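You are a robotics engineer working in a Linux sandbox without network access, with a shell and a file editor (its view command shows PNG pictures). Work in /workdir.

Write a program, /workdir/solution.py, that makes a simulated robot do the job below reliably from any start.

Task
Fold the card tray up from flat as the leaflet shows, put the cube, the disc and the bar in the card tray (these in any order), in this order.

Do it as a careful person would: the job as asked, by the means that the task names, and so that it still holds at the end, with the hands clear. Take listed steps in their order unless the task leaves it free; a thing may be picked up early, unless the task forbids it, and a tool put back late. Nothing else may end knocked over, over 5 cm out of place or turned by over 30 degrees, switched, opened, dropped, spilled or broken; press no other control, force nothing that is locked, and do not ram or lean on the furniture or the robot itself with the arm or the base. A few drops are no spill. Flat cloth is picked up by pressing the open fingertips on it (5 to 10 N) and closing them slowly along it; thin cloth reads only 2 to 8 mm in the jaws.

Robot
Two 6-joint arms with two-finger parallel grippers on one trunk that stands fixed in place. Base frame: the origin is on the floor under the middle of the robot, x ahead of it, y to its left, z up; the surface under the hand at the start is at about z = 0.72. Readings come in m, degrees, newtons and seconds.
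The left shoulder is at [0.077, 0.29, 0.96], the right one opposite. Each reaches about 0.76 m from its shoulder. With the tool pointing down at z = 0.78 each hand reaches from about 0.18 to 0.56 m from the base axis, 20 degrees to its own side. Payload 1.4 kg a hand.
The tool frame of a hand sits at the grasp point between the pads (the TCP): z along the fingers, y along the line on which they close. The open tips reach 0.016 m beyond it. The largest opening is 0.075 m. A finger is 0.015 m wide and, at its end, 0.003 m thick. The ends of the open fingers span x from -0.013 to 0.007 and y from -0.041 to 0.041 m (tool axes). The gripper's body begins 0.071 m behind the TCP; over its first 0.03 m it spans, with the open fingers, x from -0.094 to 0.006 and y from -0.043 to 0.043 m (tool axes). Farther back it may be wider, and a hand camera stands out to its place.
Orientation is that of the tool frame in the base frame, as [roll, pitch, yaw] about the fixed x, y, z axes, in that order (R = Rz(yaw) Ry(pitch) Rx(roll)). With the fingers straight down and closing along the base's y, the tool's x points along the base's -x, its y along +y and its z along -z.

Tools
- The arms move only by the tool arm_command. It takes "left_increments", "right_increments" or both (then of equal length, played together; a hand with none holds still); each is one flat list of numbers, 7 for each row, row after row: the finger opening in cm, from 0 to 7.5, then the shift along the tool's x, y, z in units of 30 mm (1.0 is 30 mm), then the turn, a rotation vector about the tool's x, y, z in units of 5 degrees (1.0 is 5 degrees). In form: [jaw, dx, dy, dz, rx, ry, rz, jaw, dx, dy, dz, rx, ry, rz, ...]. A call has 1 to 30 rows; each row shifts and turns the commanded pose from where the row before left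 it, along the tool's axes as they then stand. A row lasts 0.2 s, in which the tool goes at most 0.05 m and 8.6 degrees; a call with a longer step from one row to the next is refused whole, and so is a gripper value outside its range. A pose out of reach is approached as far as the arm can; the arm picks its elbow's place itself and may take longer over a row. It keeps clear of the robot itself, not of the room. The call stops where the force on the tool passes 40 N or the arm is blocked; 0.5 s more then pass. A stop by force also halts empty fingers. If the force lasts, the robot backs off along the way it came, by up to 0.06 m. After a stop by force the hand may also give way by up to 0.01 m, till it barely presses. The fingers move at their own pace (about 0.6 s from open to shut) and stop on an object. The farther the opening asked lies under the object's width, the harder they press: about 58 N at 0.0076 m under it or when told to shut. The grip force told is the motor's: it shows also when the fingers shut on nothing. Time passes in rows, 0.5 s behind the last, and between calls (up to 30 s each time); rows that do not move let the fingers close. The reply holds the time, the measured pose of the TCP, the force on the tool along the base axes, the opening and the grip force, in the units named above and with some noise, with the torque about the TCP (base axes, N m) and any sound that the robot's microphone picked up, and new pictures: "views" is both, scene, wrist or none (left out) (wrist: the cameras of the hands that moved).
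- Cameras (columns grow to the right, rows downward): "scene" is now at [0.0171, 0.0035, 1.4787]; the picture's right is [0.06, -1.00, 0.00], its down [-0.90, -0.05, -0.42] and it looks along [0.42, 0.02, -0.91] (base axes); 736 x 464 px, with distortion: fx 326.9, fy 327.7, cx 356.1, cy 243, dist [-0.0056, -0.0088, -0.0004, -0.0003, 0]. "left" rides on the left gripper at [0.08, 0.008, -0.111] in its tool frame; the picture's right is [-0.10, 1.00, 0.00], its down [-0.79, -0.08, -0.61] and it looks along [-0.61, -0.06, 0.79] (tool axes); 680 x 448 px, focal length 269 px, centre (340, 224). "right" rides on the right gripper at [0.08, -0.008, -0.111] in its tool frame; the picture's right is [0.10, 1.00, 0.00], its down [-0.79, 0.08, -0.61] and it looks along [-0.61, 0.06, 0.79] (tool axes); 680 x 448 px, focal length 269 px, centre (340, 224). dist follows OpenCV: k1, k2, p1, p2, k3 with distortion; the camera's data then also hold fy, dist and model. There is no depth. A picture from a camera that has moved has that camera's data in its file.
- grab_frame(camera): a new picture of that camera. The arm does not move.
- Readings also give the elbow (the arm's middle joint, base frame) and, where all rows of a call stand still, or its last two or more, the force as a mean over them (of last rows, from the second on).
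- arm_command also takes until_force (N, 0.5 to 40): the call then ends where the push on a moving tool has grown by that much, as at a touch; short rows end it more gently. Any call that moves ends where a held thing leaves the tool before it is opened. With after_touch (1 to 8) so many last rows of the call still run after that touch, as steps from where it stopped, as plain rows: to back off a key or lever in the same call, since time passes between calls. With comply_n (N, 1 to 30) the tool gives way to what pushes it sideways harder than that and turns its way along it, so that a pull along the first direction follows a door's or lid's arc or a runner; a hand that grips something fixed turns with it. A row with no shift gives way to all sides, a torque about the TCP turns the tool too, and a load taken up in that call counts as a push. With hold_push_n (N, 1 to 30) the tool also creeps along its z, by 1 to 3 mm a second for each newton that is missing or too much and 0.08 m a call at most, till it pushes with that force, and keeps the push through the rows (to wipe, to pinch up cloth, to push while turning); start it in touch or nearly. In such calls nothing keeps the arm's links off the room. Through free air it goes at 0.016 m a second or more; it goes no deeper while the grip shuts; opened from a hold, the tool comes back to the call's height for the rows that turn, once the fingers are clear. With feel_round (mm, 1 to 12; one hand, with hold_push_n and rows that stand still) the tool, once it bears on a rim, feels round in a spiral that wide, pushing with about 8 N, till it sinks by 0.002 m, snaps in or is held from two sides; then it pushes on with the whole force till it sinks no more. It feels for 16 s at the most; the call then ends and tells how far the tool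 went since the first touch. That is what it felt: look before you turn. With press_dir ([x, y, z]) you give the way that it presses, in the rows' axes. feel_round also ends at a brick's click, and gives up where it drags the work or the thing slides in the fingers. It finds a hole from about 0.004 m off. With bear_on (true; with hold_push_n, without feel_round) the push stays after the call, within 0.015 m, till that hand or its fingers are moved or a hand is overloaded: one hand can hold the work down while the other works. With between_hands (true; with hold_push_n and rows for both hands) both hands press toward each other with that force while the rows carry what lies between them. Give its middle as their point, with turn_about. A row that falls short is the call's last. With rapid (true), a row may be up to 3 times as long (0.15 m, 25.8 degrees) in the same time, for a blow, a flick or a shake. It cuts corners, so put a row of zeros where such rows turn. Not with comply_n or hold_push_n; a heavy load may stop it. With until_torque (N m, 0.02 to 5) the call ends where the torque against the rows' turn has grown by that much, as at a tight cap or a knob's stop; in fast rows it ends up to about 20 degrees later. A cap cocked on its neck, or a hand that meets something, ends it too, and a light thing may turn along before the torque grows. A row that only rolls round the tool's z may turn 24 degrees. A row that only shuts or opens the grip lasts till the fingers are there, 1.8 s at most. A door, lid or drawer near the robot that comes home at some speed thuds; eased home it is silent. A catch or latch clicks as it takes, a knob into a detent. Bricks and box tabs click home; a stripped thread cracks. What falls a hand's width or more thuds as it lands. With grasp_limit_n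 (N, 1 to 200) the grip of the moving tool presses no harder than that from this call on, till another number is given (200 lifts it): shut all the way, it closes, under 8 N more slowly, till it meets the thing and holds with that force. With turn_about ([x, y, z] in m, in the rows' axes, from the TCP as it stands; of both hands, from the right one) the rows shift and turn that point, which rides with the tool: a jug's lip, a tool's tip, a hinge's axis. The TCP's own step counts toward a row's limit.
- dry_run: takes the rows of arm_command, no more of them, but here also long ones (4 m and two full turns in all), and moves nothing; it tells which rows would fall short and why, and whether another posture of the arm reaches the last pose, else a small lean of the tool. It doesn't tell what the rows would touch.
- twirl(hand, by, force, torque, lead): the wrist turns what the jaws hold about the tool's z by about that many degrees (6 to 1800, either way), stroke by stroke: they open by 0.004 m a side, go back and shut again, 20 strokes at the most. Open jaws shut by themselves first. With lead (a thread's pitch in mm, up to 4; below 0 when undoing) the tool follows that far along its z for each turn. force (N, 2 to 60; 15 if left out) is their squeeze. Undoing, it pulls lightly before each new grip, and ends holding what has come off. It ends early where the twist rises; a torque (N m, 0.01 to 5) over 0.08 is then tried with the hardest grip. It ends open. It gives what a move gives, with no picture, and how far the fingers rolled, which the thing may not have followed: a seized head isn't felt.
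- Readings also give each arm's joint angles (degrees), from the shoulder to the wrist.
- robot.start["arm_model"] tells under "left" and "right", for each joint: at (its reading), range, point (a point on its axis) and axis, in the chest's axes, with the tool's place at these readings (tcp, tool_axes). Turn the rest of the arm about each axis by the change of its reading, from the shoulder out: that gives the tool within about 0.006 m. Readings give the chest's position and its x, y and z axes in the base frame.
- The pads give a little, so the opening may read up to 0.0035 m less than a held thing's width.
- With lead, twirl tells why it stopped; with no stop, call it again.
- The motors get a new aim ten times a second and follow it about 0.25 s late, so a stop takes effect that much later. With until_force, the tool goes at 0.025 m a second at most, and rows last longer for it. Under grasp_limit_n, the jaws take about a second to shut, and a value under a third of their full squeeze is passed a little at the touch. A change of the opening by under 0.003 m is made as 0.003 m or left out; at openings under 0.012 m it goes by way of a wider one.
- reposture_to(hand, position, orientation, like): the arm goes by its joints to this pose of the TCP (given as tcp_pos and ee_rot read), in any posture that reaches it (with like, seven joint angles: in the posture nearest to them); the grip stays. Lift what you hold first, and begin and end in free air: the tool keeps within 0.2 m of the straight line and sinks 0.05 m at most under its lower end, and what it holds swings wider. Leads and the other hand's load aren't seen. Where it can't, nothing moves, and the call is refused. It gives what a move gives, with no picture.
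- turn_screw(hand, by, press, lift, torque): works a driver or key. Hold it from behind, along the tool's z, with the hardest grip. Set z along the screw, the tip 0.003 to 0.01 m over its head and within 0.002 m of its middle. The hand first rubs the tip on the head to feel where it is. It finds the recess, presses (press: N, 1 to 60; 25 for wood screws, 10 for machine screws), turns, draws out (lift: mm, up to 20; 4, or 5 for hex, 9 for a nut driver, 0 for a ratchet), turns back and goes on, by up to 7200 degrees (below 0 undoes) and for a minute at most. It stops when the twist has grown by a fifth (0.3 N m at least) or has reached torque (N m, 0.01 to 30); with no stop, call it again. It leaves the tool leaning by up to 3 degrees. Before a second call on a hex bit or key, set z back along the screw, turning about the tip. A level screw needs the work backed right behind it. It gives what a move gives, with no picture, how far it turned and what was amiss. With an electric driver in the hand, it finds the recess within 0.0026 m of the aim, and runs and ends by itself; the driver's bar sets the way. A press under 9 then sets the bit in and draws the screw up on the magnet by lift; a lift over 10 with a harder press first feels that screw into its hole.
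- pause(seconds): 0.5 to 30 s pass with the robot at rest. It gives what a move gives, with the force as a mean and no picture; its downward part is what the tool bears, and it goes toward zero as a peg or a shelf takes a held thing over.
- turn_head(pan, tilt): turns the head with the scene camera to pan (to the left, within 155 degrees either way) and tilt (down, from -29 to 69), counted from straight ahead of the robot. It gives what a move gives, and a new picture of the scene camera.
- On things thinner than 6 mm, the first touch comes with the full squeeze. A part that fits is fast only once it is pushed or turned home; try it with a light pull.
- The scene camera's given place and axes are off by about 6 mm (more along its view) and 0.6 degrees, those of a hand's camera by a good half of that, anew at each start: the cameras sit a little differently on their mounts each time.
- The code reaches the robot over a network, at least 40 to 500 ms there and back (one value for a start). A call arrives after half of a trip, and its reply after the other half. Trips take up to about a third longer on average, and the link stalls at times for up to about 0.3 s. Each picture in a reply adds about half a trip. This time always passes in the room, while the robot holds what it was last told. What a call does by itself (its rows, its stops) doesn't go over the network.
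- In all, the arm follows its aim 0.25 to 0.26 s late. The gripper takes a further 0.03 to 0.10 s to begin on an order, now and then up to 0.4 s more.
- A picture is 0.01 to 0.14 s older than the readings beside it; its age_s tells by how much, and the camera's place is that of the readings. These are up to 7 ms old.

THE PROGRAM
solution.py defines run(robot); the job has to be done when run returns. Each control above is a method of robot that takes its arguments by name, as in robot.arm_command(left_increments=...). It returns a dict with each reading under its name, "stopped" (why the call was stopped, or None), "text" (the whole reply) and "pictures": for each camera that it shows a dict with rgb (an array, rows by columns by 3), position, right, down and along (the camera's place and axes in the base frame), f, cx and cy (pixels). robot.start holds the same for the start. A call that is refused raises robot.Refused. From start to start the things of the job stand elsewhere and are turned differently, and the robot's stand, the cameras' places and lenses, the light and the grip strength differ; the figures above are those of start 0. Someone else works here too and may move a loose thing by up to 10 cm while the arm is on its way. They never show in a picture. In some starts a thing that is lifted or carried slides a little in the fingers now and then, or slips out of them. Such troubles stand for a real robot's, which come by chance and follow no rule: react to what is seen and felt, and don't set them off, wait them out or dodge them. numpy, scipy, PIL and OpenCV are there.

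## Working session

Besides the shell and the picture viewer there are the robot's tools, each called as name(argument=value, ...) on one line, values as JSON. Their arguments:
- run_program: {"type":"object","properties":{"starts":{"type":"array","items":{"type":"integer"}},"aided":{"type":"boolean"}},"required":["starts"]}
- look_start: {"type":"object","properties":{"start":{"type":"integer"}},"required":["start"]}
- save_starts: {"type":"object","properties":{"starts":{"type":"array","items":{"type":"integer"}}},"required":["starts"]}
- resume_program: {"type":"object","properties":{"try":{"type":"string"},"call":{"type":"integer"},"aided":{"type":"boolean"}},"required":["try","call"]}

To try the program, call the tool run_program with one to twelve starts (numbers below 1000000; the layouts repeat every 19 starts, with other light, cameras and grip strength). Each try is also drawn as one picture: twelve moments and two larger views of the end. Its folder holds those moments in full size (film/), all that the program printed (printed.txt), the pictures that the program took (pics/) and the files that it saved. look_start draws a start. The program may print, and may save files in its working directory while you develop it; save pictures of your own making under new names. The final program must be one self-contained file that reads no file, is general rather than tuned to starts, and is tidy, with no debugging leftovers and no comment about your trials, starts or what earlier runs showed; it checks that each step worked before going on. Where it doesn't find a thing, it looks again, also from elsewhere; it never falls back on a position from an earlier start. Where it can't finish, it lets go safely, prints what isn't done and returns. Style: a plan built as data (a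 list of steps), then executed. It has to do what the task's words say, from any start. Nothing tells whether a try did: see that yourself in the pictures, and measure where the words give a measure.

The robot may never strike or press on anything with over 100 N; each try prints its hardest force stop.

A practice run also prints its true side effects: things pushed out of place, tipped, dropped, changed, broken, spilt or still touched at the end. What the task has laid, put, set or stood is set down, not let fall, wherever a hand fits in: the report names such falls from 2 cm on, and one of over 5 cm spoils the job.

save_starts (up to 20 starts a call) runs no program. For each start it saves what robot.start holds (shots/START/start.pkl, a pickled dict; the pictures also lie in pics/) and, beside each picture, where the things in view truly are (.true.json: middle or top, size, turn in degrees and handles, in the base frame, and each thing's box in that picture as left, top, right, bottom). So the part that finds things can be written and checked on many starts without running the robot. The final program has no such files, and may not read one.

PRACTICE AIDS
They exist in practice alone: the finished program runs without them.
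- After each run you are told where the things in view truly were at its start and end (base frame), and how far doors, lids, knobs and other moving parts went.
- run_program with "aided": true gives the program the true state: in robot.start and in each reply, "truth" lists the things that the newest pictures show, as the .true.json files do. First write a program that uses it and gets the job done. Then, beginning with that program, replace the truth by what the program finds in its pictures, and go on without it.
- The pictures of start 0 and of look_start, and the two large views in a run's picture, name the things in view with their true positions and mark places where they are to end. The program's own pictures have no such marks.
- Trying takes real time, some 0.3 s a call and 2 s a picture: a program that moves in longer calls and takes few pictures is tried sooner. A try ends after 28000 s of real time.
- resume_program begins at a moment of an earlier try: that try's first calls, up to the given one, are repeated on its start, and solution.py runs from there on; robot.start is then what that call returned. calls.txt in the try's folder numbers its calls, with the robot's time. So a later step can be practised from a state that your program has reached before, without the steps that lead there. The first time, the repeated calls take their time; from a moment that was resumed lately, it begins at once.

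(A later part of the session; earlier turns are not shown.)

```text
truly, at the end (base frame, m): card tray middle [0.401, -0.193, 0.721], turned 78.0 degrees; cube middle [0.392, -0.244, 0.739], turned 63.0 degrees; card tray inside top [0.397, -0.192, 0.723], turned 78.0 degrees; disc middle [0.4, -0.144, 0.733], turned -126.0 degrees; bar middle [0.404, -0.193, 0.732], turned 93.0 degrees; card tray left wall top middle [0.382, -0.286, 0.774], turned to 92.6 degrees (shut 90.0, open 0.0); card tray left back ear middle [0.349, -0.279, 0.746], turned to 89.5 degrees (shut 90.0, open 0.0); card tray left outer wall middle [0.381, -0.29, 0.748], turned to 89.5 degrees (shut 90.0, open 0.0); card tray left inner wall middle [0.383, -0.283, 0.748], turned to 86.7 degrees (shut 90.0, open 0.0); card tray left front ear middle [0.416, -0.293, 0.747], turned to 89.5 degrees (shut 90.0, open 0.0); card tray back wall middle [0.341, -0.181, 0.748], turned to 90.6 degrees (shut 90.0, open 0.0); black air hose middle [0.04, -0.527, 0.724]; black hose plug middle [0.139, -0.624, 0.727], turned 45.0 degrees; card tray front wall middle [0.462, -0.205, 0.748], turned to 89.3 degrees (shut 90.0, open 0.0); leaflet middle [0.551, -0.474, 0.853], turned -145.0 degrees; red air hose middle [0.008, -0.559, 0.724]
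truly, parts that move: card tray left front ear turns from 90 (shut) to 0 (open) degrees: 0 at the start, -18.7 to 151.9 on the way, 89.5 at the end; card tray left inner wall turns from 90 (shut) to 0 (open) degrees: 0 at the start, -0.1 to 107 on the way, 86.7 at the end; card tray left wall top turns from 90 (shut) to 0 (open) degrees: 0 at the start, -0.1 to 93.9 on the way, 92.6 at the end; card tray front wall turns from 90 (shut) to 0 (open) degrees: 0 at the start, 0 to 144.7 on the way, 89.3 at the end; card tray right front ear turns from 90 (shut) to 0 (open) degrees: 0 at the start, -18.7 to 151.9 on the way, 89.5 at the end; card tray left outer wall turns from 90 (shut) to 0 (open) degrees: 0 at the start, -0.1 to 90.5 on the way, 89.5 at the end; card tray right outer wall turns from 90 (shut) to 0 (open) degrees: 0 at the start, -0.3 to 91.8 on the way, 89.5 at the end; card tray right wall top turns from 90 (shut) to 0 (open) degrees: 0 at the start, -0.1 to 93.8 on the way, 92.4 at the end
stand the long walls up: the right arm was held up: stopped in row 1 (right hand): the force on the tool passed its limit at 40 N (the readings are from after the stop); the commanded pose is now the measured one
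stand the long walls up: the right arm was held up: stopped in row 1 (right hand): the force on the tool passed its limit at 40 N (the readings are from after the stop); the commanded pose is now the measured one
The tray is folded and holds the three parts.
```

```bash
cd /workdir; cmp solution.py dev/bak/solution_104.py && echo same; wc -l solution.py; ls runs | tail -15; ls runs/105_start150; cat runs/105_start150/printed.txt
```

```text
same
1835 solution.py
104_start147
104_start148
104_start149
105_start150
105_start151
105_start152
105_start153
105_start154
105_start155
105_start156
105_start157
105_start158
105_start159
105_start160
105_start161
calls.txt
film
film.png
pics
printed.txt
solution.py
stand the long walls up: the right arm was held up: out of reach
stand the long walls up: the right arm was held up: out of reach
roll the ends over and lock their tabs: the right arm finds no free way
The tray is folded and holds the three parts.
```

```bash
cd /workdir/dev; cat f8_job.py
```

```text
# ---------------------------------------------------------------------------------------------------- the job

HEAD_POSES = ((-12, 58), (-22, 64), (0, 52))        # pan and tilt
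SLOTS = {Bar: ((0,), (0, -12, 12)), Cube: ((49, -49), (0, -12, 12)), Disc: ((49, -49), (0, -12, 12))}      # x and y in the tray
ANY_SLOT = range(-56, 57, 8), range(-24, 25, 12)


class Job:
    """What is known of the things on the table, and the actions that change them."""

    def __init__(self, robot):
        self.hands = Hands(robot)
        self.arms = self.hands.arms[::-1]
        self.table = self.tray = self.leaflet = None
        self.parts, self.placed, self.clicks = {}, set(), defaultdict(list)
        self.tries, self.mishaps = Counter(), Counter()
        self.calibrated, self.head_poses = False, cycle(HEAD_POSES)

    def around(self, *ignored):
        """The boxes that hold the things on the table, apart from those named."""
        return boxes_of(thing for thing in (self.leaflet, self.tray, *self.parts.values()) if thing and thing not in ignored)

    def away(self):
        return [arm for arm in self.arms if norm(arm.aim - PARKED[arm.hand]) > 0.1]

    def park(self, busy=None):
        for arm in sorted(set(self.away()) - {busy}, key=lambda arm: -arm.tip(arm.q)[0][2]):
            self.hands.travel(arm, PARKED[arm.hand], OPEN, self.around())

    def let_go(self):
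        for arm in sorted(self.away(), key=lambda arm: arm is not self.hands.mover):
            with suppress(Trouble):
                self.hands.withdraw(arm)

    # ------------------------------------------------------------------------------------------------ looking

    def turn_head(self):
        pan, tilt = next(self.head_poses)
        self.hands.call('turn_head', pan=pan, tilt=tilt)

    def survey(self):
        """Finds the table, the flat blank, the leaflet and the parts."""
        for arm in self.away():
            self.hands.travel(arm, np.r_[arm.aim[0], PARKED[arm.hand][1:]], OPEN, [])
        self.park()
        self.turn_head()
        scene = self.hands.view('scene')
        self.table = table_top(scene)
        self.leaflet = locate(scene, scene.paper(), Leaflet((*self.table.middle, -135)), 0.35, np.arange(-60, 61, 5))[0]
        blank, quality = fit_tray([scene], Tray((*self.table.middle, -135)), [{}], 0.35, np.arange(-88, 90, 4))
        if quality < 0.45:
            raise Trouble('the blank is not to be seen')
        self.tray = blank
        self.find_parts(scene)

    def find_parts(self, view, kinds=PARTS):
        """Notes where the view shows these parts on the table."""
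        free = cv2.erode(view.outline(self.table)[0], np.ones((3, 3))) * view.without(boxes_of([self.leaflet, self.tray]))
        guesses = [kind((*self.table.middle, 0)) for kind in kinds if kind not in self.placed]
        while guesses:
            finds = [locate(view, view.part(guess) * free, guess, self.table.span, np.arange(0, guess.period, 15))
                     for guess in guesses]
            part, score = max(finds, key=lambda pair: pair[1])
            if score < 0.55:
                break
            self.parts[type(part)], free = part, free * view.without(part.boxes())
            guesses = [guess for guess in guesses if guess.name != part.name]

    def calibrate(self):
        """Shows the blank to each hand's camera from many sides, and fits the errors of the arms and cameras to it."""
        shots, tips = [(self.hands.cameras['scene'], self.hands.view('scene'), self.tray)], []
        for arm in self.arms:
            aims, _, seen = viewpoints(arm, self.tray.points(), self.around())
            aims, picks, points = aims[seen > 0.6 * seen.max(initial=0)], [PARKED[arm.hand]], []
            for _ in range(min(8, len(aims))):
                picks.append(aims[norm((aims[:, None] - picks) * (2, 1, 1, 1, 1, 0.5)).min(1).argmax()])
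            for aim in sorted(picks[1:], key=lambda aim: aim[5]):
                with suppress(Trouble):
                    self.hands.travel(arm, aim, OPEN, self.around())
                view = self.hands.view(arm.hand)
                shots.append((arm, view, locate(view, view.card(), self.tray, 0.05, np.arange(-12, 13, 4))[0]))
                points.append([fingertip(view.light, guess) for guess in arm.fingertips(view, arm.errors)])
            points = [pair for pair in points if all(point is not None for point in pair)]
            tips += [(arm, view, np.median(points, 0))] if points else []
            self.park()
        before = self.tray
        self.look()
        if norm(self.tray.points() - before.points()).max() > 0.005:
            raise Trouble('the blank was moved meanwhile')
        for reach in (14, 5):
            edges = [(carrier, view, trace(view, blank, reach)) for carrier, view, blank in shots]
            self.tray, misses = calibrate([edge for edge in edges if len(edge[2][0]) > 20], tips, self.tray)
            for carrier, view, _ in shots:
                view.pos, view.R = carrier.camera(view, carrier.errors)
            shots = [(carrier, view, self.tray) for carrier, view, _ in shots]
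        if len(misses) < 9 or np.median(misses) > 1:
            raise Trouble('the pictures of the blank do not agree')
        self.calibrated, self.table = True, table_top(shots[0][1])
        self.leaflet = climb(fitness(shots[0][1], shots[0][1].paper()), self.leaflet)
        self.find_parts(shots[0][1])

    def gaze(self, arm, points, frame=None):
        """A list with a hand camera's view of the points, if the arm can get one; with a frame, from over its x axis."""
        aims, eyes, seen = viewpoints(arm, points, self.around())
        if not len(aims):
            return []
        aside = np.abs(frame.local(eyes)[:, 1]) / 200 if frame else norm(eyes - points.mean(0))
        self.hands.travel(arm, aims[np.argmax(seen - aside - norm(aims - arm.aim) / 1000)], OPEN, self.around())
        return [self.hands.view(arm.hand)]

    def look(self, arms=(), outcomes=({},)):
        """Measures the tray's place and creases anew, in views of these hands' cameras and of the scene camera."""
        corners = np.concatenate([np.arange(len(Tray.FLAT)), *[CARRIED[crease] for crease in outcomes[0]] * 3])
        views = []
        for arms, span, turn in ((arms, 0.05, 15), ((), 0.25, 88), (self.arms, 0.25, 88)):
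            for arm in arms:
                views += self.gaze(arm, self.tray.points()[corners], self.tray.frame)
                self.park()
            self.park()
            scene = self.hands.view('scene')
            tray, quality = fit_tray(views + [scene], self.tray, outcomes, span, np.arange(-turn, turn + 1, 5))
            if quality > 0.5:
                self.note_tray(tray)
                self.check_ears(views + [scene])
                self.check_parts(scene)
                return self.find_parts(scene)
        raise Trouble('the tray is not to be seen')

    def note_tray(self, tray):
        """An end counts as locked if it stands closed after it was pressed, and has clicked twice or was pressed again."""
        for kind in self.placed:
            part = self.parts[kind]
            place = tray.frame.world(self.tray.frame.local(part.frame.origin))
            self.parts[kind] = kind((*place[:2], part.frame.yaw + tray.frame.yaw - self.tray.frame.yaw))
        closed = [('locked', end) for end in SIGNS if tray.angles['outer', end] > CLOSED and not self.mishaps['locked', end]]
        self.tray = tray.marked(*[('square', side) for side in SIGNS if tray.angles['wall', side] > SQUARE],
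                                *[mark for mark in closed if len(self.clicks[mark]) + self.tries[mark] > 2])

    def check_ears(self, views):
        """An ear at an open end stays counted as swung in unless it is seen to stand out."""
        score = partial(covered, [(view, view.card()) for view in views])
        for ear in sorted(self.tray.marks & set(Tray.CREASES)):
            outward = self.tray.changed(0, {ear: 0})
            if self.tray.angles['outer', ear[1]] < CLOSED and score(outward) > score(self.tray) + 100:
                self.tray, outward.marks = outward, outward.marks - {ear}

    def check_parts(self, view):
        """A part stays counted as put in only while it is seen in the tray."""
        for kind in sorted(self.placed, key=PARTS.index):
            self.note_part(kind, self.spot(view, self.parts[kind]))
            if not self.inside(self.parts.get(kind)):
                self.placed.remove(kind)

    def note_part(self, kind, seen):
        if seen:
            self.parts[kind] = seen
        else:
            self.parts.pop(kind, None)

    def left_out(self):
        return [kind for kind in PARTS if kind not in self.placed]

    def seek(self, kind):
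        """Searches the table and the tray for a part: with the scene camera turned anew, then with the hands' cameras."""
        def views():
            self.turn_head()
            self.look()
            yield self.hands.view('scene')
            middle, corners = np.r_[self.table.middle, TABLE], self.table.points()
            for arm, place in product(self.arms, (self.tray.frame.origin, *(corners[::len(corners) // 5 or 1] + middle) / 2)):
                self.park(arm)
                yield from self.gaze(arm, place + cuboid(0.1, 0.1, 0))

        for view in views():
            self.find_parts(view, [kind] * (kind not in self.parts))
            if kind not in self.parts:
                seen = self.spot(view, kind(self.tray.frame.pose), 0.09)
                self.note_part(kind, self.inside(seen) and seen)
            if kind in self.parts:
                return

    def spot(self, view, part, span=0.04):
        """The part as a view shows it near its expected place, or None."""
        others = [self.parts[kind] for kind in self.placed - {type(part)}]
        walls = [box for box in self.tray.boxes()[1:] if box.divides(view.pos, part.face().mean(0))]
        evidence = view.part(part) * view.without(boxes_of(others) + walls)
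        seen, score = locate(view, evidence, part, span, np.arange(-part.period / 2, part.period / 2, 7.5))
        if score > 0.55:
            return seen.changed(UP * (part.frame.yaw - seen.frame.yaw)) if isinstance(part, Disc) else seen

    def inside(self, part):
        return bool(part) and np.all(np.abs(self.tray.frame.local(part.frame.origin)[:2]) < (90, 58))

    def approach(self, arm, stop, thing):
        """Brings a hand to its first stop over a thing."""
        self.hands.travel(arm, arm.solve(*placed([stop], thing.frame))[0][0], 0 if stop.grip else stop.gap, self.around())

    def check_tray(self, arm):
        """Makes sure, from the hand that is about to touch it, that the tray is still in its place."""
        view = self.hands.view(arm.hand)
        score = fitness(view, view.card())
        if score(self.tray) < 0.9 * score(climb(score, self.tray, sizes=(32, 16, 8))):
            raise Trouble('the tray is not where it was')

    # ------------------------------------------------------------------------------------------------ working

    @contextmanager
    def watching(self, arms, outcomes=({},)):
        """Looks at the tray after an action, also if that was broken off."""
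        try:
            yield
        except Trouble:
            self.let_go()
            self.park()
            self.look(arms, outcomes)
            raise
        self.look(arms, outcomes)

    def fold(self, stage):
        """Does one of the stage's works, unless the tray or a part first has to be moved to make room for it."""
        boxes, works = self.around(self.tray), stage(self.tray)
        way = first(self.way(work, boxes) for work in works)
        cramped = clearance(self.tray.frame.world(self.tray.cloud()), self.leaflet.boxes()) < 7
        plans = (self.plan_tray(ahead(stage, self.tray, work), margin) for margin in (10, 5) for work in works)
        move = (cramped or not way) and first(plans)
        if move:
            self.move_tray(*move)
        elif way:
            self.do(*way)
        else:
            self.make_room()

    def make_room(self):
        for part in sorted(self.parts.values(), key=lambda part: off_centre(part.frame.pose)):
            if self.plan_aside(part, self.around(part)):
                return self.move_part(type(part), Job.plan_aside)
        self.look(self.arms[:1])
        raise Trouble('there is no room to go on')

    def way(self, work, boxes):
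        """How to do a work on the tray where it lies, or None. After two mishaps in a row the next ways come first."""
        skip = self.mishaps[work.mark] // 2 * len(work.folds) // 3 % len(work.folds)
        work = replace(work, folds=work.folds[skip:] + work.folds[:skip])
        fold, k, held = choose(self.arms, work, self.tray.frame.pose[None], boxes, 3)[0]
        return (work, self.arms[k], work.folds[fold], work.holds[held]) if fold >= 0 else None

    def do(self, work, arm, stops, holding):
        holder, self.hands.heard = self.hands.other(arm), self.clicks[work.mark]
        self.tray.marks -= {work.mark}
        self.mishaps[work.mark] += 1
        with self.watching([arm], work.outcomes):
            if holding:
                self.approach(holder, holding[0], self.tray)
                self.check_tray(holder)
                self.hands.follow(holder, self.tray.frame, holding[1:])
                slid = holder.tip(holder.q)[0] - self.tray.frame.world(holding[-1].place)
                self.tray = self.tray.changed(slid * (1, 1, 0))
            self.approach(arm, stops[0], self.tray)
            if not holding:
                self.check_tray(arm)
            self.tries[work.mark] += 1
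            self.hands.follow(arm, self.tray.frame, stops[1:])
            self.mishaps[work.mark] = 0
            if work.mark in Tray.CREASES:           # an ear is hard to see, but it was felt in the grip all the way
                self.tray = self.tray.marked(work.mark)
            if holding:
                self.hands.follow(holder, self.tray.frame, holding[:1])
                self.hands.travel(holder, PARKED[holder.hand], OPEN, self.around())

    def plan_tray(self, works, margin):
        """A move of the tray to where as many as may be of these works can be done in turn, or None."""
        boxes, grips = self.around(self.tray), tray_grips(self.tray)
        places = grid(*TRAY_AREA, self.tray.frame.yaw + np.arange(0, 1 if grips[0][2].press else 360, 10))
        frames, prospects = Frame(places), []
        gaps = clearance(frames.world(self.tray.cloud()), boxes)
        free = (self.table.inside(frames.world(FOOTPRINT)).min(1) > 0) & (gaps > 5 + margin)
        goals, costs = places[free], np.maximum(1 - gaps[free] / 35, 0)
        for work in works:
            choice = choose(self.arms, work, goals, boxes, margin)[:, 0]
            if not np.any(choice >= 0):
                break
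            goals, costs = goals[choice >= 0], (costs + choice / len(work.folds))[choice >= 0]
            prospects.append((goals, costs))
        return first(find_move(self.arms, self.tray, grips, *prospect, places[free], boxes, (40, 75))
                     for prospect in reversed(prospects))

    def move_tray(self, arm, grip, goal, lift):
        with self.watching([arm]):
            self.approach(arm, grip[0], self.tray)
            self.check_tray(arm)
            try:
                self.hands.follow(arm, WORLD, carry(grip, self.tray.frame.pose, goal, lift)[1:])
            except Trouble:                         # the tray looks alike from both ends; the hand tells how far it has turned
                tip, R = arm.tip(arm.q)
                R = R @ grip[2].R.T
                goal = np.r_[(tip - R @ grip[2].place / 1000)[:2], atan2(R[1, 0], R[0, 0])]
                raise
            finally:
                self.tray = self.tray.changed(goal - self.tray.frame.pose)

    def stations(self, part):
        """The free places on the table that a part may be taken to."""
        places = part.frame.pose + grid(*[np.arange(-0.24, 0.25, 0.03)] * 2, np.arange(-90, 91, 30))
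        points, boxes = Frame(places).world(part.cloud()), self.around(self.parts[type(part)])
        return places[(self.table.inside(points).min(1) > 20) & (clearance(points, boxes) > 40) & (not self.inside(part))]

    def plan_aside(self, part, boxes):
        """A move of the part away from where the tray is worked on, or None."""
        places = self.stations(part)
        gains = off_centre(places) - off_centre(part.frame.pose)
        goals = (gains > 0.06) & (self.table.inside(places) > 60)
        return first(carries(self.arms, part, part_grips(part), places[goals], -6 * gains[goals], boxes, (25, 68)))

    def plan_slot(self, part, xs, ys, boxes):
        """A move of the part to one of these places in the tray, or from the table to where it is better reached, or None."""
        cloud = part.cloud()
        spots = grid(xs, ys, [yaw for yaw in range(0, 360, 15) if np.abs(cloud @ rz(yaw)[0]).max() < 24])
        goals = self.tray.frame.world(spots) * (1, 1, 0) + (spots + self.tray.frame.yaw) * UP
        fits, costs = clearance(Frame(goals).world(cloud), boxes) > 9, np.abs(spots[:, 1]) / 60
        return find_move(self.arms, part, part_grips(part), goals[fits], costs[fits], self.stations(part), boxes, (68,),
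                         (far_grips(part), drags(part)))

    def plan_put(self, part, boxes):
        """The part's next move toward the tray, or None. As a last resort it counts on the little that an arm can stretch."""
        nearer = part.changed(-0.01 * unit(part.frame.pose * (1, 1, 0)))
        options = [(part, *SLOTS[type(part)])] + [(part, *ANY_SLOT), (nearer, *ANY_SLOT)] * (not self.inside(part))
        return first(self.plan_slot(*option, boxes) for option in options)

    def move_part(self, kind, planner=plan_put):
        """Takes a part into the tray or a stage nearer to it, or to where another planner says."""
        if kind not in self.parts:
            self.seek(kind)
        for _ in range(5):
            if kind not in self.parts:
                raise Trouble(f'the {kind.name} is not to be seen')
            part = self.parts[kind]
            boxes = self.around(part, self.tray) + self.tray.boxes()[1:]
            move = planner(self, part, boxes)
            if not move and self.inside(part):
                return self.placed.add(kind)
            if not move:
                del self.parts[kind]
                raise Trouble(f'the {kind.name} cannot be reached')
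            arm, grip, goal, lift = move
            self.park(arm)
            self.approach(arm, grip[0], part)
            view = self.hands.view(arm.hand)
            seen = self.spot(view, part)
            seen, sunk = gauge(view, seen) if seen else (None, 0)
            self.note_part(kind, seen)
            off = norm(seen.points() - part.points()).max() if seen else np.inf
            if off < 0.008 or off < 0.025 and can_carry(arm, grip, seen.frame.pose, goal, lift, boxes):
                break
        else:
            raise Trouble(f'the {kind.name} does not stay in its place')
        stops = carry(grip, seen.frame.pose, goal, lift, sunk)
        self.note_part(kind, None)
        with self.watching([]):
            self.hands.follow(arm, WORLD, stops[:-4])
            try:
                if self.inside(kind(goal)):
                    self.check_tray(arm)
            except Trouble:
                self.hands.follow(arm, WORLD, carry(grip, goal, seen.frame.pose, lift)[3:])
                raise
            self.hands.follow(arm, WORLD, stops[-4:])
            self.parts[kind] = kind(goal)
            self.placed |= {kind} if self.inside(kind(goal)) else set()


# ---------------------------------------------------------------------------------------------------- the plan

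@dataclass
class Step:
    aim: str
    done: callable              # tells of the job whether the aim is reached
    act: callable               # brings the job a move nearer to it
    moves: int                  # how many of these it may take
    needed: bool = True         # the later steps cannot be done without it


def folding(aim, moves):
    return Step(aim, lambda job: not STAGES[aim](job.tray), partial(Job.fold, stage=STAGES[aim]), moves)


def putting(kind):
    return Step(f'put the {kind.name} in the tray', lambda job: kind in job.placed, partial(Job.move_part, kind=kind), 12, False)


PLAN = [Step('find the blank', lambda job: job.tray, Job.survey, 4),
        Step('learn where the hands truly are', lambda job: job.calibrated, Job.calibrate, 3),
        folding('stand the long walls up', 36),
        folding('crease the long walls square', 12),
        folding('swing the ears in', 20),
        folding('roll the ends over and lock their tabs', 24),
        *[putting(kind) for kind in PARTS],
        Step('see that all three lie in the tray', lambda job: not job.left_out(),
             lambda job: job.move_part(job.left_out()[0]), 6)]


def carry_out(job, plan):
    """Takes the steps in order, as far as it can; gives those that are left undone."""
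    for number, step in enumerate(plan):
        for _ in range(step.moves):
            if step.done(job):
                break
            try:
                step.act(job)
            except (Trouble, ValueError, LookupError, RuntimeError) as trouble:
                print(f'{step.aim}: {trouble}')
                job.let_go()
                with suppress(Trouble):
                    job.park()
        if step.needed and not step.done(job):
            return plan[number:]
    return [step for step in plan if not step.done(job)]


def run(robot):
    undone = carry_out(Job(robot), PLAN)
    print('Not done: ' + '; '.join(step.aim for step in undone) if undone else 'The tray is folded and holds the three parts.')
```

```bash
cd /workdir/dev; cat f6_folds.py; cat ../runs/105_start150/calls.txt | cut -c1-170 | sed -n '250,520p'
```

```text
# ---------------------------------------------------------------------------------------------------- the folds
# Each fold is a list of stops in the tray's frame; those at an end are written for the end at +x.
# A crease springs back to about 0.6 of the angle that it is held at, so each is taken well past square.

SQUARE = 82                                         # a wall that rests at this angle is creased enough
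CLOSED = 75                                         # an end rests above this angle only if its tabs hold it


def on_wall(side, x, radius, angle):
    return np.array([x, side * (SIDE + radius * cos(angle)), CARD / 2 + radius * sin(angle)])


def along_wall(side, angle, axes):
    """The tool's axes with the fingers parallel to a long wall at this angle."""
    return rx(side * (angle - 90)) @ axes


def pinch_stops(side, x, y, axes):
    """Makes stops for the inner fingertip at a place on the base, with the hand rolled inward."""
    inner = -side * int(np.sign(axes[1, 1]))
    return lambda z, roll, gap, **more: Stop((x, side * y, z), rx(side * roll) @ axes, gap, inner, **more)


def pry(side, angle, x, axes):
    """Pins the base with one fingertip, pinches the wall's edge with the other and rolls the hand."""
    at, near = (pinch_stops(side, x, SIDE - y, axes) for y in (11, 8))
    wide, sure = WALL * cos(angle) + 18, np.interp(angle, (3, 11), (15, 27))
    rolls = [*np.linspace(-3, sure, 2 + int(sure / 10)), sure + 4, sure + 8]
    return [at(85, -3, wide), at(12 + angle, -3, wide, pace=14, rest=1, settle=True), at(-3, -3, wide, pace=4, press=25),
            *[near(-3, roll, wide - 12, pace=7, press=25, squeeze=10, wait=12 * (roll >= sure)) for roll in rolls],
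            near(1, rolls[-1], 72, rest=3), at(15, rolls[-1], 72), at(85, 0, 72)]


def erect(side, angle, x, axes):
    """Slides a finger under the pried wall, grips its faces and turns it over."""
    scoop, outer = np.clip(angle + 35, 59, 85), side * int(np.sign(axes[1, 1]))
    under = np.maximum(on_wall(side, x, 25, angle) + (0, side * 21 * sin(scoop), 1.5 - 21 * cos(scoop)), (-np.inf, -np.inf, 3))
    beside, R = under + (0, side * 10, 0), along_wall(side, scoop, axes)

    def at(radius, angle, gap=CARD, **more):
        return Stop(on_wall(side, x, radius, angle), along_wall(side, angle, axes), gap, **more)

    return [Stop(beside - 95 * R[:, 2], R, 40, outer), Stop(beside + 4 * UP, R, 40, outer, pace=12, rest=1, settle=True),
            Stop(under, R, 20, outer, pace=4, rest=1), at(25, scoop, grip=FIRM, pace=4, rest=3),
            *[at(31, a, grip=FIRM, pace=15, press=10, wait=15 * (a == 122)) for a in (90, 106, 122, 98, 74)],
            at(31, 74, 40, rest=3), at(90, 74, 40)]


def take_wall(side, angle, x, axes):
    """The stops above a standing wall, around it and gripping it."""
    around = Stop(on_wall(side, x, 26, angle), along_wall(side, angle, axes), 36, pace=12)
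    return (replace(around, place=on_wall(side, x, 95, angle), pace=22), replace(around, rest=1, settle=True),
            replace(around, gap=CARD, grip=FIRM, rest=4))


def crease(side, angle, x, axes, angles=(98, 114, 130, 146, 126, 106)):
    """Grips the standing wall and holds it far over for a while. On the last stretch the hand may brush the other wall."""
    def at(radius, angle, gap=CARD, **more):
        return Stop(on_wall(side, x, radius, angle), along_wall(side, angle, axes), gap, **more)

    bends = [at(23, a, grip=FIRM, pace=6, wait=30) if a > 140 else at(23, a, grip=FIRM, pace=15) for a in (*angles, 87)]
    return [*take_wall(side, angle, x, axes), *bends, at(24, 87, 40, rest=3), at(90, 87, 40)]


def straighten(side, angle, x, axes):
    """Brings back a creased wall that has been pushed outward."""
    return crease(side, angle, x, axes, (96, 96))


def pitch(side, angle, x, axes):
    """Stands the tray on its end panel, which bends that panel's crease, and sets it down again."""
    (above, around, gripping), hinge = take_wall(side, angle, x, axes), np.array([END_CREASES['outer'], 0, 0])
    tipped = [replace(gripping.moved(hinge - ry(tip) @ hinge + UP * tip / 40, ry(tip)), rest=int(tip in (0, 68)))
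              for tip in (17, 34, 51, 68, 51, 34, 17, 0)]
    return [above, around, gripping, *tipped, replace(around, rest=3, settle=False), above]


def swing_ear(side, wall, angle, heading, tilt):
    """Grips an ear lightly and swings it in about its crease."""
    radius, wide = 44 if heading else 38, 54 if angle > 30 else 36

    def at(angle, gap=CARD, z=28, lean=88, **more):
        upright = rx(side * (lean - 90))
        place = upright @ (radius * cos(angle), -side * radius * sin(angle), z) + (EAR, side * SIDE, CARD / 2)
        return Stop(place, upright @ tool(heading - side * max(angle, 8), tilt), gap, **more)

    return [at(angle, wide, 100, wall), at(angle, wide, lean=wall, pace=12, rest=1, settle=True),
            at(max(angle, 8), grip=12, pace=5, rest=4),
            *[at(a, grip=12, pace=19, wait=30 * (a == 152)) for a in (*range(32, 153, 24), 132, 112, 90) if a > angle],
            at(90, 30, rest=3), at(90, 30, 100)]


def roll_over(angles, heading, tilt):
    """Raises the end panel, rolls it over the ears with the leading finger and pinches its tabs into their slots."""
    lead, outer = int(sin(heading)), angles[0]

    def at(x, z, roll, gap, finger=lead, **more):
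        return Stop((x, -5 * lead, z), ry(roll) @ tool(heading, tilt), gap, finger, **more)

    if sum(angles[1:]) < 45:
        behind = 116 + 112 * cos(outer)
        stops = [at(behind, 130, 20, 12), at(behind, 111 * sin(outer) - 30, 20, 12, pace=15, rest=1, settle=True)]
        stops += [at(102 + 109 * cos(a), 111 * sin(a) - np.interp(a, (30, 90), (30, 20)), 20, 12, pace=9)
                  for a in np.linspace(outer, 90, 5)]
        stops += [at(92, 91, 20, 40, pace=6), at(83, 89, 20, 40, pace=5), at(75, 84, 20, 40, pace=5), at(69, 77, 20, 40, pace=5),
                  at(66, 68, 20, 46, pace=5), at(65, 59, 20, 48, pace=5)]
    else:                                           # it has sprung back: the other finger raises it, and the top is creased anew
        behind = 112 + 53 * cos(outer)
        stops = [at(behind, 110, 34, 60, -lead), at(behind, 42 * sin(outer), 34, 60, -lead, pace=12, rest=1, settle=True)]
        stops += [at(97 + 48 * cos(a), 3 + 44 * sin(a), 34, 60, -lead, pace=7) for a in np.linspace(outer, 90, 4)]
        stops += [at(97, 54, 34, 15, -lead, pace=4, rest=2), at(97, 36, 34, 15, -lead, pace=3, rest=2, wait=5),
                  at(97, 46, 34, 15, -lead, pace=4), at(97, 40, 25, 44, -lead, pace=4)]
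    stops += [at(64, 50, 15, 47, pace=7), at(66, 41, 10, 44, pace=7), at(68, 24, 4, 38, pace=5), at(68, 9, 0, 34, pace=5, rest=1),
              at(95, 13, 0, 9, 0, grip=35, pace=2.2, rest=3, wait=10, centre=True)]
    for gap in (7.8, 7, 8.4, 6, 7.5):               # a light pinch holds the tabs over their slots and draws them down
        stops += [at(95, 18, 0, 14, 0, rest=4, until_click=True), at(95, 18, 0, gap, 0, rest=4, until_click=True),
                  at(95, 5, 0, gap, 0, pace=1.3, rest=1, wait=1, until_click=True)]
    return stops + [at(95, 10, 0, 35, 0, rest=4), at(95, 85, 0, 35, 0), *lock(heading, tilt)]


def lock(heading, tilt):
    """Presses on the rolled end, in its middle and over its inner wall, so that the tabs go home."""
    def at(x, z, **more):
        return Stop((x, -3 * sin(heading), z), tool(heading, tilt), 0, grip=FIRM, **more)

    return [at(94, 95, rest=2), at(94, 66, rest=2, settle=True), at(94, 47, pace=4, rest=2, press=25), at(94, 66, pace=10),
            at(91, 66, rest=1, settle=True), at(91, 47, pace=4, rest=2, press=25), at(91, 100)]


def hold(x, heading, tilt):
    """Holds the tray down with open fingers."""
    at = partial(Stop, R=tool(heading, tilt), gap=40)
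    return [at((x, 0, 130)), at((x, 0, 14), pace=15, rest=1, settle=True), at((x, 0, 2), pace=3, press=20)]


@dataclass
class Work:
    """A piece of work on the tray, with the ways to do it in the order of preference."""
    folds: list                 # lists of stops for the working hand
    outcomes: list              # the angles that it may leave; first the wanted ones
    holds: tuple = ((),)        # lists of stops for the other hand, if that has to hold the tray
    mark: tuple = None          # the mark that it is to earn for the tray


def at_end(end, ways):
    return [[stop.moved(0, rz(90 - 90 * end)) for stop in stops] for stops in ways]


def stances(tilts, xs=(0, 30, -30, 60, -60)):
    return [(x, tool(heading, tilt)) for tilt, x, heading in product(tilts, xs, (180, 0))]


def between(tray, crease, wanted):
    """The outcomes from the wanted angle of a crease back to its present one."""
    now = tray.angles[crease]
    return [{crease: angle} for angle in np.linspace(wanted, now, 2 + int(abs(wanted - now) / 25))]


def wall_work(tray, side):
    angle, square = tray.angles['wall', side], straighten if ('square', side) in tray.marks else crease
    fold, result = (pry, angle + 13) if angle < 21 else (erect, 72) if angle < 57 else (square, 87)
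    folds = [fold(side, angle, *stance) for stance in stances((5, 13, 21, 29))]
    return Work(folds, between(tray, ('wall', side), result), mark=('square', side))


def ear_work(tray, end, side):
    ear = ('ear', end, side)
    folds = [swing_ear(side * end, tray.angles['wall', side], min(tray.angles[ear], 70), heading, tilt)
             for tilt, heading in product((10, 18, 26), (180, 0))]
    holds = [hold(-132, heading, tilt) for tilt, heading in product((24, 34), (40, -40, 10, -10, 70, -70))]
    return Work(at_end(end, folds), between(tray, ear, 90), at_end(end, holds), ear)


def pitch_work(tray, end):
    leans = (180, -20), (0, 20), (0, 32), (180, -9), (0, 44)
    folds = [pitch(side * end, tray.angles['wall', side], x, tool(*lean)) for lean, x, side in product(leans, (60, 40), SIGNS)]
    return Work(at_end(end, folds), between(tray, ('outer', end), 31))


def end_work(tray, end):
    creases = [(name, end) for name in END_CREASES]
    fold = lock if tray.angles['outer', end] > CLOSED else partial(roll_over, [tray.angles[c] for c in creases])
    folds = [fold(heading, tilt) for tilt, heading in product((12, 20, 28), (90, -90))]
    holds = [hold(-55, heading, tilt) for tilt, heading in product((29, 22), (20, -20, 0, 40, -40))]
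    outcomes = [dict(zip(creases, angles)) for angles in ((90, 90, 90), (52, 56, 37), (50, 3, 3), (31, 0, 0))]
    return Work(at_end(end, folds), outcomes, at_end(end, holds), ('locked', end))


# Each stage gives the works of its kind that can come next, the most urgent first; it is done when there are none.

def wall_stage(tray, least):
    sides = [side for side in SIGNS if tray.angles['wall', side] < least]
    sides.sort(key=lambda side: (not 4 < tray.angles['wall', side] < 57, ('square', side) in tray.marks))
    return [wall_work(tray, side) for side in sides]


def ear_stage(tray):
    return [ear_work(tray, end, side) for end, side in product(SIGNS, SIGNS)
            if ('ear', end, side) not in tray.fixed() and tray.angles['top', end] < 30]


def end_stage(tray):
    ends = [end for end in SIGNS if ('locked', end) not in tray.marks]
    return (wall_stage(tray, 79) or ear_stage(tray) or [end_work(tray, end) for end in ends if tray.angles['outer', end] > 20]
            or [pitch_work(tray, end) for end in ends])


STAGES = {'stand the long walls up': partial(wall_stage, least=57),
          'crease the long walls square': partial(wall_stage, least=SQUARE),
          'swing the ears in': ear_stage,
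          'roll the ends over and lock their tabs': end_stage}


def ahead(stage, tray, work):
    """This work and those that would follow it from its stage on, if each turns out as wanted."""
    stages = list(STAGES.values())
    while work:
        yield work
        tray = tray.changed(0, work.outcomes[0])
        tray = tray.marked(work.mark) if min(work.outcomes[0].values()) > SQUARE else tray
        work = next((work for later in stages[stages.index(stage):] for work in later(tray)), None)


# ---------------------------------------------------------------------------------------------------- the grips
# A grip is three stops in a thing's frame: above it, around or just over it, and holding it.

def pressing(x, R):
    """A hold by friction, to slide the flat blank along; it cannot turn it."""
    at = partial(Stop, R=R, gap=70)
    return at((x, 0, 75)), at((x, 0, 11), pace=12, rest=1), at((x, 0, 0), pace=4, press=14)


def tray_grips(tray):
    walls = [(side, tray.angles['wall', side]) for side in SIGNS if tray.angles['wall', side] > 50]
    holds = [take_wall(*wall, *stance)
             for stance, wall in product(stances((10, 22, 34), (0, 35, -35)) + stances((0, 15, 30, 42), (55, -55)), walls)]
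    slides = [pressing(x, tool(heading, tilt)) for tilt, x, heading in product((5, 20), (0, 40, -40), range(0, 360, 45))]
    return holds + slides * (len(walls) < 2)


def part_grip(part, heading, tilt, spin=0, along=0, play=24):
    """The more the hand leans, the higher it takes the part, so that its camera clears the table."""
    height = np.interp(tilt, (51, 56), (part.size[2] / 3 - 0.5, part.size[2] * 0.62))
    around = Stop(rz(heading) @ (tilt / 5 - 4, 0, 0) + (along, 0, height), tool(heading, tilt) @ rz(spin),
                  min(part.size[1] + play, OPEN), pace=10)
    return (replace(around, place=around.place + UP * 65, pace=22), replace(around, rest=1, settle=tilt < 52),
            replace(around, gap=part.size[1], grip=FIRM, rest=5))


def part_grips(part):
    askew = [0] if isinstance(part, Disc) else [0, 15, -15]
    return [part_grip(part, heading + off, tilt)
            for tilt, off, heading in product((0, 12, 24, 34, 44, 51), askew, range(0, 360, max(part.period, 30)))]


def dragging(part, heading, spin):
    """A hold by friction on a part's top."""
    def at(x, z, R=tool(heading, 57) @ rz(spin), gap=10, **more):
        return Stop(rz(heading) @ (x - part.size[1] / 4, 0, part.size[2] + z), R, gap, **more)

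    return at(-53, 45, tool(heading, 46), 50), at(0, 11, pace=12, rest=1, settle=True), at(0, -2, pace=4, press=16)


def far_grips(part):
    """Grips at the end of the arms' reach, by which a part may turn in the fingers; they only serve to fetch it nearer.

    The hand can lie flatter if it is spun about its fingers, but then they do not fit around the wide, low disc.
    """
    headings = sorted(range(0, 360, 5), key=lambda heading: abs(wrap(heading, part.period)))
    ways = product([(44, 0), (51, 0), (55, 0), *product(() if isinstance(part, Disc) else (57, 60, 63), (25, -25))], headings)
    if isinstance(part, Bar):
        return [part_grip(part, heading, tilt, spin, -tilt / 2 * np.sign(cos(heading)), 24 if spin else 40)
                for (tilt, spin), heading in ways if abs(wrap(heading, 180)) <= 45]
    return [part_grip(part, heading, tilt, spin, play=30 if spin else OPEN) for (tilt, spin), heading in ways]


def drags(part):
    return [dragging(part, heading, spin) for heading, spin in product(range(0, 360, 10), (40, -40))]


def carry(grip, start, goal, lift, sunk=0):
    """The stops, in the world's frame, that take a thing from one pose, where it may seem sunk, to another."""
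    above, around, holding = grip
    if holding.press:                               # the soft arm trails its aim while it drags
        goal = goal + 0.014 * unit((goal - start) * (1, 1, 0))
    poses = np.linspace(start, goal, 2 + int(max(norm(goal[:2] - start[:2]) / 0.04, abs(goal[2] - start[2]) / 20)))

    def at(stop, pose, z=0, **more):
        return replace(stop.moved((*pose[:2] * 1000, z), rz(pose[2])), **more)

    return [*[at(stop, start, -sunk) for stop in grip],
            *[at(holding, pose, lift, pace=13 if lift else 7, rest=0) for pose in poses],
            at(holding, goal, lift / 5, pace=13, rest=0), at(holding, goal, pace=4, rest=1),
            at(around, goal, rest=3, settle=False), at(above, goal)]


250 682.8 s arm_command
251 682.9 s grab_frame
252 686.8 s arm_command
253 686.9 s grab_frame
254 693.8 s arm_command
255 694.0 s grab_frame
256 696.2 s arm_command
257 697.5 s arm_command
258 699.3 s arm_command
259 704.4 s arm_command
260 735.0 s pause
261 738.4 s arm_command
262 740.6 s arm_command
263 743.9 s arm_command
264 744.0 s grab_frame
265 748.9 s arm_command
266 749.0 s grab_frame
267 755.0 s arm_command
268 755.1 s grab_frame
269 757.2 s arm_command
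270 759.0 s arm_command
271 761.1 s arm_command
272 763.3 s arm_command
273 766.5 s arm_command
274 766.6 s grab_frame
275 770.6 s arm_command
276 770.7 s grab_frame
277 780.1 s arm_command
278 780.2 s grab_frame
279 782.3 s arm_command
280 784.1 s arm_command
281 790.0 s arm_command
282 792.4 s arm_command
283 794.8 s arm_command
284 794.9 s grab_frame
285 799.5 s arm_command
286 799.6 s grab_frame
287 806.4 s arm_command
288 806.5 s grab_frame
289 809.0 s arm_command
290 810.2 s arm_command
291 811.5 s arm_command
292 812.7 s arm_command
293 814.1 s arm_command
294 815.1 s arm_command
295 816.1 s arm_command
296 816.9 s arm_command
297 821.4 s arm_command
298 823.8 s arm_command
299 825.0 s arm_command
300 827.1 s arm_command
301 832.5 s arm_command
302 863.1 s pause
303 866.2 s arm_command
304 868.6 s arm_command
305 870.6 s arm_command
306 874.5 s arm_command
307 876.7 s arm_command
308 876.8 s grab_frame
309 879.9 s arm_command
310 880.0 s grab_frame
311 887.2 s arm_command
312 887.4 s grab_frame
313 889.9 s arm_command
314 891.1 s arm_command
315 892.5 s arm_command
316 893.6 s arm_command
317 894.6 s arm_command
318 895.5 s arm_command
319 900.1 s arm_command
320 902.1 s arm_command
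321 903.3 s arm_command
322 905.6 s arm_command
323 911.0 s arm_command
324 941.8 s pause
325 944.8 s arm_command
326 947.6 s arm_command
327 949.6 s arm_command
328 953.5 s arm_command
329 957.3 s arm_command
330 957.4 s grab_frame
331 961.7 s arm_command
332 961.8 s grab_frame
333 972.2 s arm_command
334 972.3 s grab_frame
335 974.4 s arm_command
336 975.6 s arm_command
337 976.8 s arm_command
338 978.7 s arm_command
339 985.3 s arm_command
340 991.9 s arm_command
341 992.7 s arm_command
342 995.3 s arm_command
343 997.6 s arm_command
344 997.7 s grab_frame
345 1002.5 s arm_command
346 1002.6 s grab_frame
347 1009.7 s arm_command
348 1009.8 s grab_frame
349 1012.3 s arm_command
350 1013.5 s arm_command
351 1014.7 s arm_command
352 1016.0 s arm_command
353 1017.4 s arm_command
354 1018.4 s arm_command
355 1019.4 s arm_command
356 1020.2 s arm_command
357 1024.3 s arm_command
358 1026.4 s arm_command
359 1027.6 s arm_command
360 1028.8 s arm_command
361 1030.0 s arm_command
362 1032.4 s arm_command
363 1037.8 s arm_command
364 1068.4 s pause
365 1071.4 s arm_command
366 1074.2 s arm_command
367 1076.3 s arm_command
368 1080.3 s arm_command
369 1084.5 s arm_command
370 1084.7 s grab_frame
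371 1089.3 s arm_command
372 1089.4 s grab_frame
373 1096.4 s arm_command
374 1096.5 s grab_frame
375 1099.1 s arm_command
376 1100.3 s arm_command
377 1101.8 s arm_command
378 1102.8 s arm_command
379 1103.8 s arm_command
380 1104.6 s arm_command
381 1109.1 s arm_command
382 1111.3 s arm_command
383 1112.5 s arm_command
384 1114.6 s arm_command
385 1115.8 s arm_command
386 1121.2 s arm_command
387 1151.8 s pause
388 1154.8 s arm_command
389 1157.3 s arm_command
390 1159.3 s arm_command
391 1163.0 s arm_command
392 1165.9 s arm_command
393 1166.0 s grab_frame
394 1169.7 s arm_command
395 1169.8 s grab_frame
396 1178.8 s arm_command
397 1178.9 s grab_frame
398 1181.0 s arm_command
399 1182.2 s arm_command
400 1184.0 s arm_command
401 1191.0 s arm_command
402 1194.0 s arm_command
403 1196.8 s arm_command
404 1199.3 s arm_command
405 1199.4 s grab_frame
406 1205.9 s arm_command
407 1206.0 s grab_frame
408 1214.2 s arm_command
409 1214.3 s grab_frame
410 1216.9 s arm_command
411 1218.3 s arm_command
412 1219.3 s arm_command
413 1220.1 s arm_command
414 1224.5 s arm_command
415 1226.7 s arm_command
416 1233.8 s arm_command
417 1238.8 s arm_command
418 1249.5 s pause
419 1254.3 s arm_command
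420 1256.0 s pause
421 1261.2 s arm_command
422 1262.8 s pause
423 1265.8 s arm_command
424 1267.2 s arm_command
425 1268.4 s arm_command
426 1269.6 s arm_command
427 1271.6 s arm_command
428 1272.7 s arm_command
429 1273.5 s arm_command
430 1274.4 s arm_command
431 1276.0 s arm_command
432 1277.2 s arm_command
433 1278.4 s arm_command
434 1281.1 s arm_command
435 1282.3 s arm_command
436 1284.1 s arm_command
437 1286.9 s arm_command
438 1288.5 s arm_command
439 1289.8 s arm_command
440 1295.8 s arm_command
441 1299.8 s arm_command
442 1304.7 s arm_command
443 1304.8 s grab_frame
444 1309.7 s arm_command
445 1309.8 s grab_frame
446 1317.9 s arm_command
447 1318.0 s grab_frame
448 1320.3 s arm_command
449 1321.5 s arm_command
450 1322.8 s arm_command
451 1324.0 s arm_command
452 1325.8 s arm_command
453 1332.4 s arm_command
454 1335.4 s arm_command
455 1337.9 s arm_command
456 1340.5 s arm_command
457 1340.6 s grab_frame
458 1344.7 s arm_command
459 1344.8 s grab_frame
460 1352.4 s arm_command
461 1352.6 s grab_frame
462 1355.1 s arm_command
463 1356.4 s arm_command
464 1357.6 s arm_command
465 1358.8 s arm_command
466 1360.3 s arm_command
467 1361.3 s arm_command
468 1362.3 s arm_command
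469 1363.4 s arm_command
470 1364.2 s arm_command
471 1367.1 s arm_command
472 1369.5 s arm_command
473 1370.8 s arm_command
474 1372.0 s arm_command
475 1373.2 s arm_command
476 1380.3 s arm_command
477 1385.4 s arm_command
478 1396.0 s pause
479 1400.8 s arm_command
480 1402.4 s pause
481 1405.4 s arm_command
482 1406.8 s arm_command
483 1408.1 s arm_command
484 1410.2 s arm_command
485 1411.6 s arm_command
486 1412.8 s arm_command
487 1414.8 s arm_command
488 1416.1 s arm_command
489 1418.1 s arm_command
490 1422.3 s arm_command
491 1426.8 s arm_command
492 1426.9 s grab_frame
493 1431.6 s arm_command
494 1431.7 s grab_frame
495 1442.2 s arm_command
496 1442.3 s grab_frame
497 1445.3 s arm_command
498 1446.5 s arm_command
499 1447.7 s arm_command
500 1448.9 s arm_command
501 1450.9 s arm_command
502 1453.9 s arm_command
503 1455.6 s arm_command
504 1458.0 s arm_command
505 1463.2 s arm_command
506 1463.4 s grab_frame
507 1470.8 s arm_command
508 1470.9 s grab_frame
509 1474.1 s arm_command
510 1475.3 s arm_command
511 1477.3 s arm_command
512 1483.9 s arm_command
513 1488.5 s arm_command
514 1488.6 s grab_frame
515 1491.4 s arm_command
516 1493.7 s arm_command
517 1498.3 s arm_command
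518 1498.4 s grab_frame
519 1505.6 s arm_command
520 1505.7 s grab_frame
```

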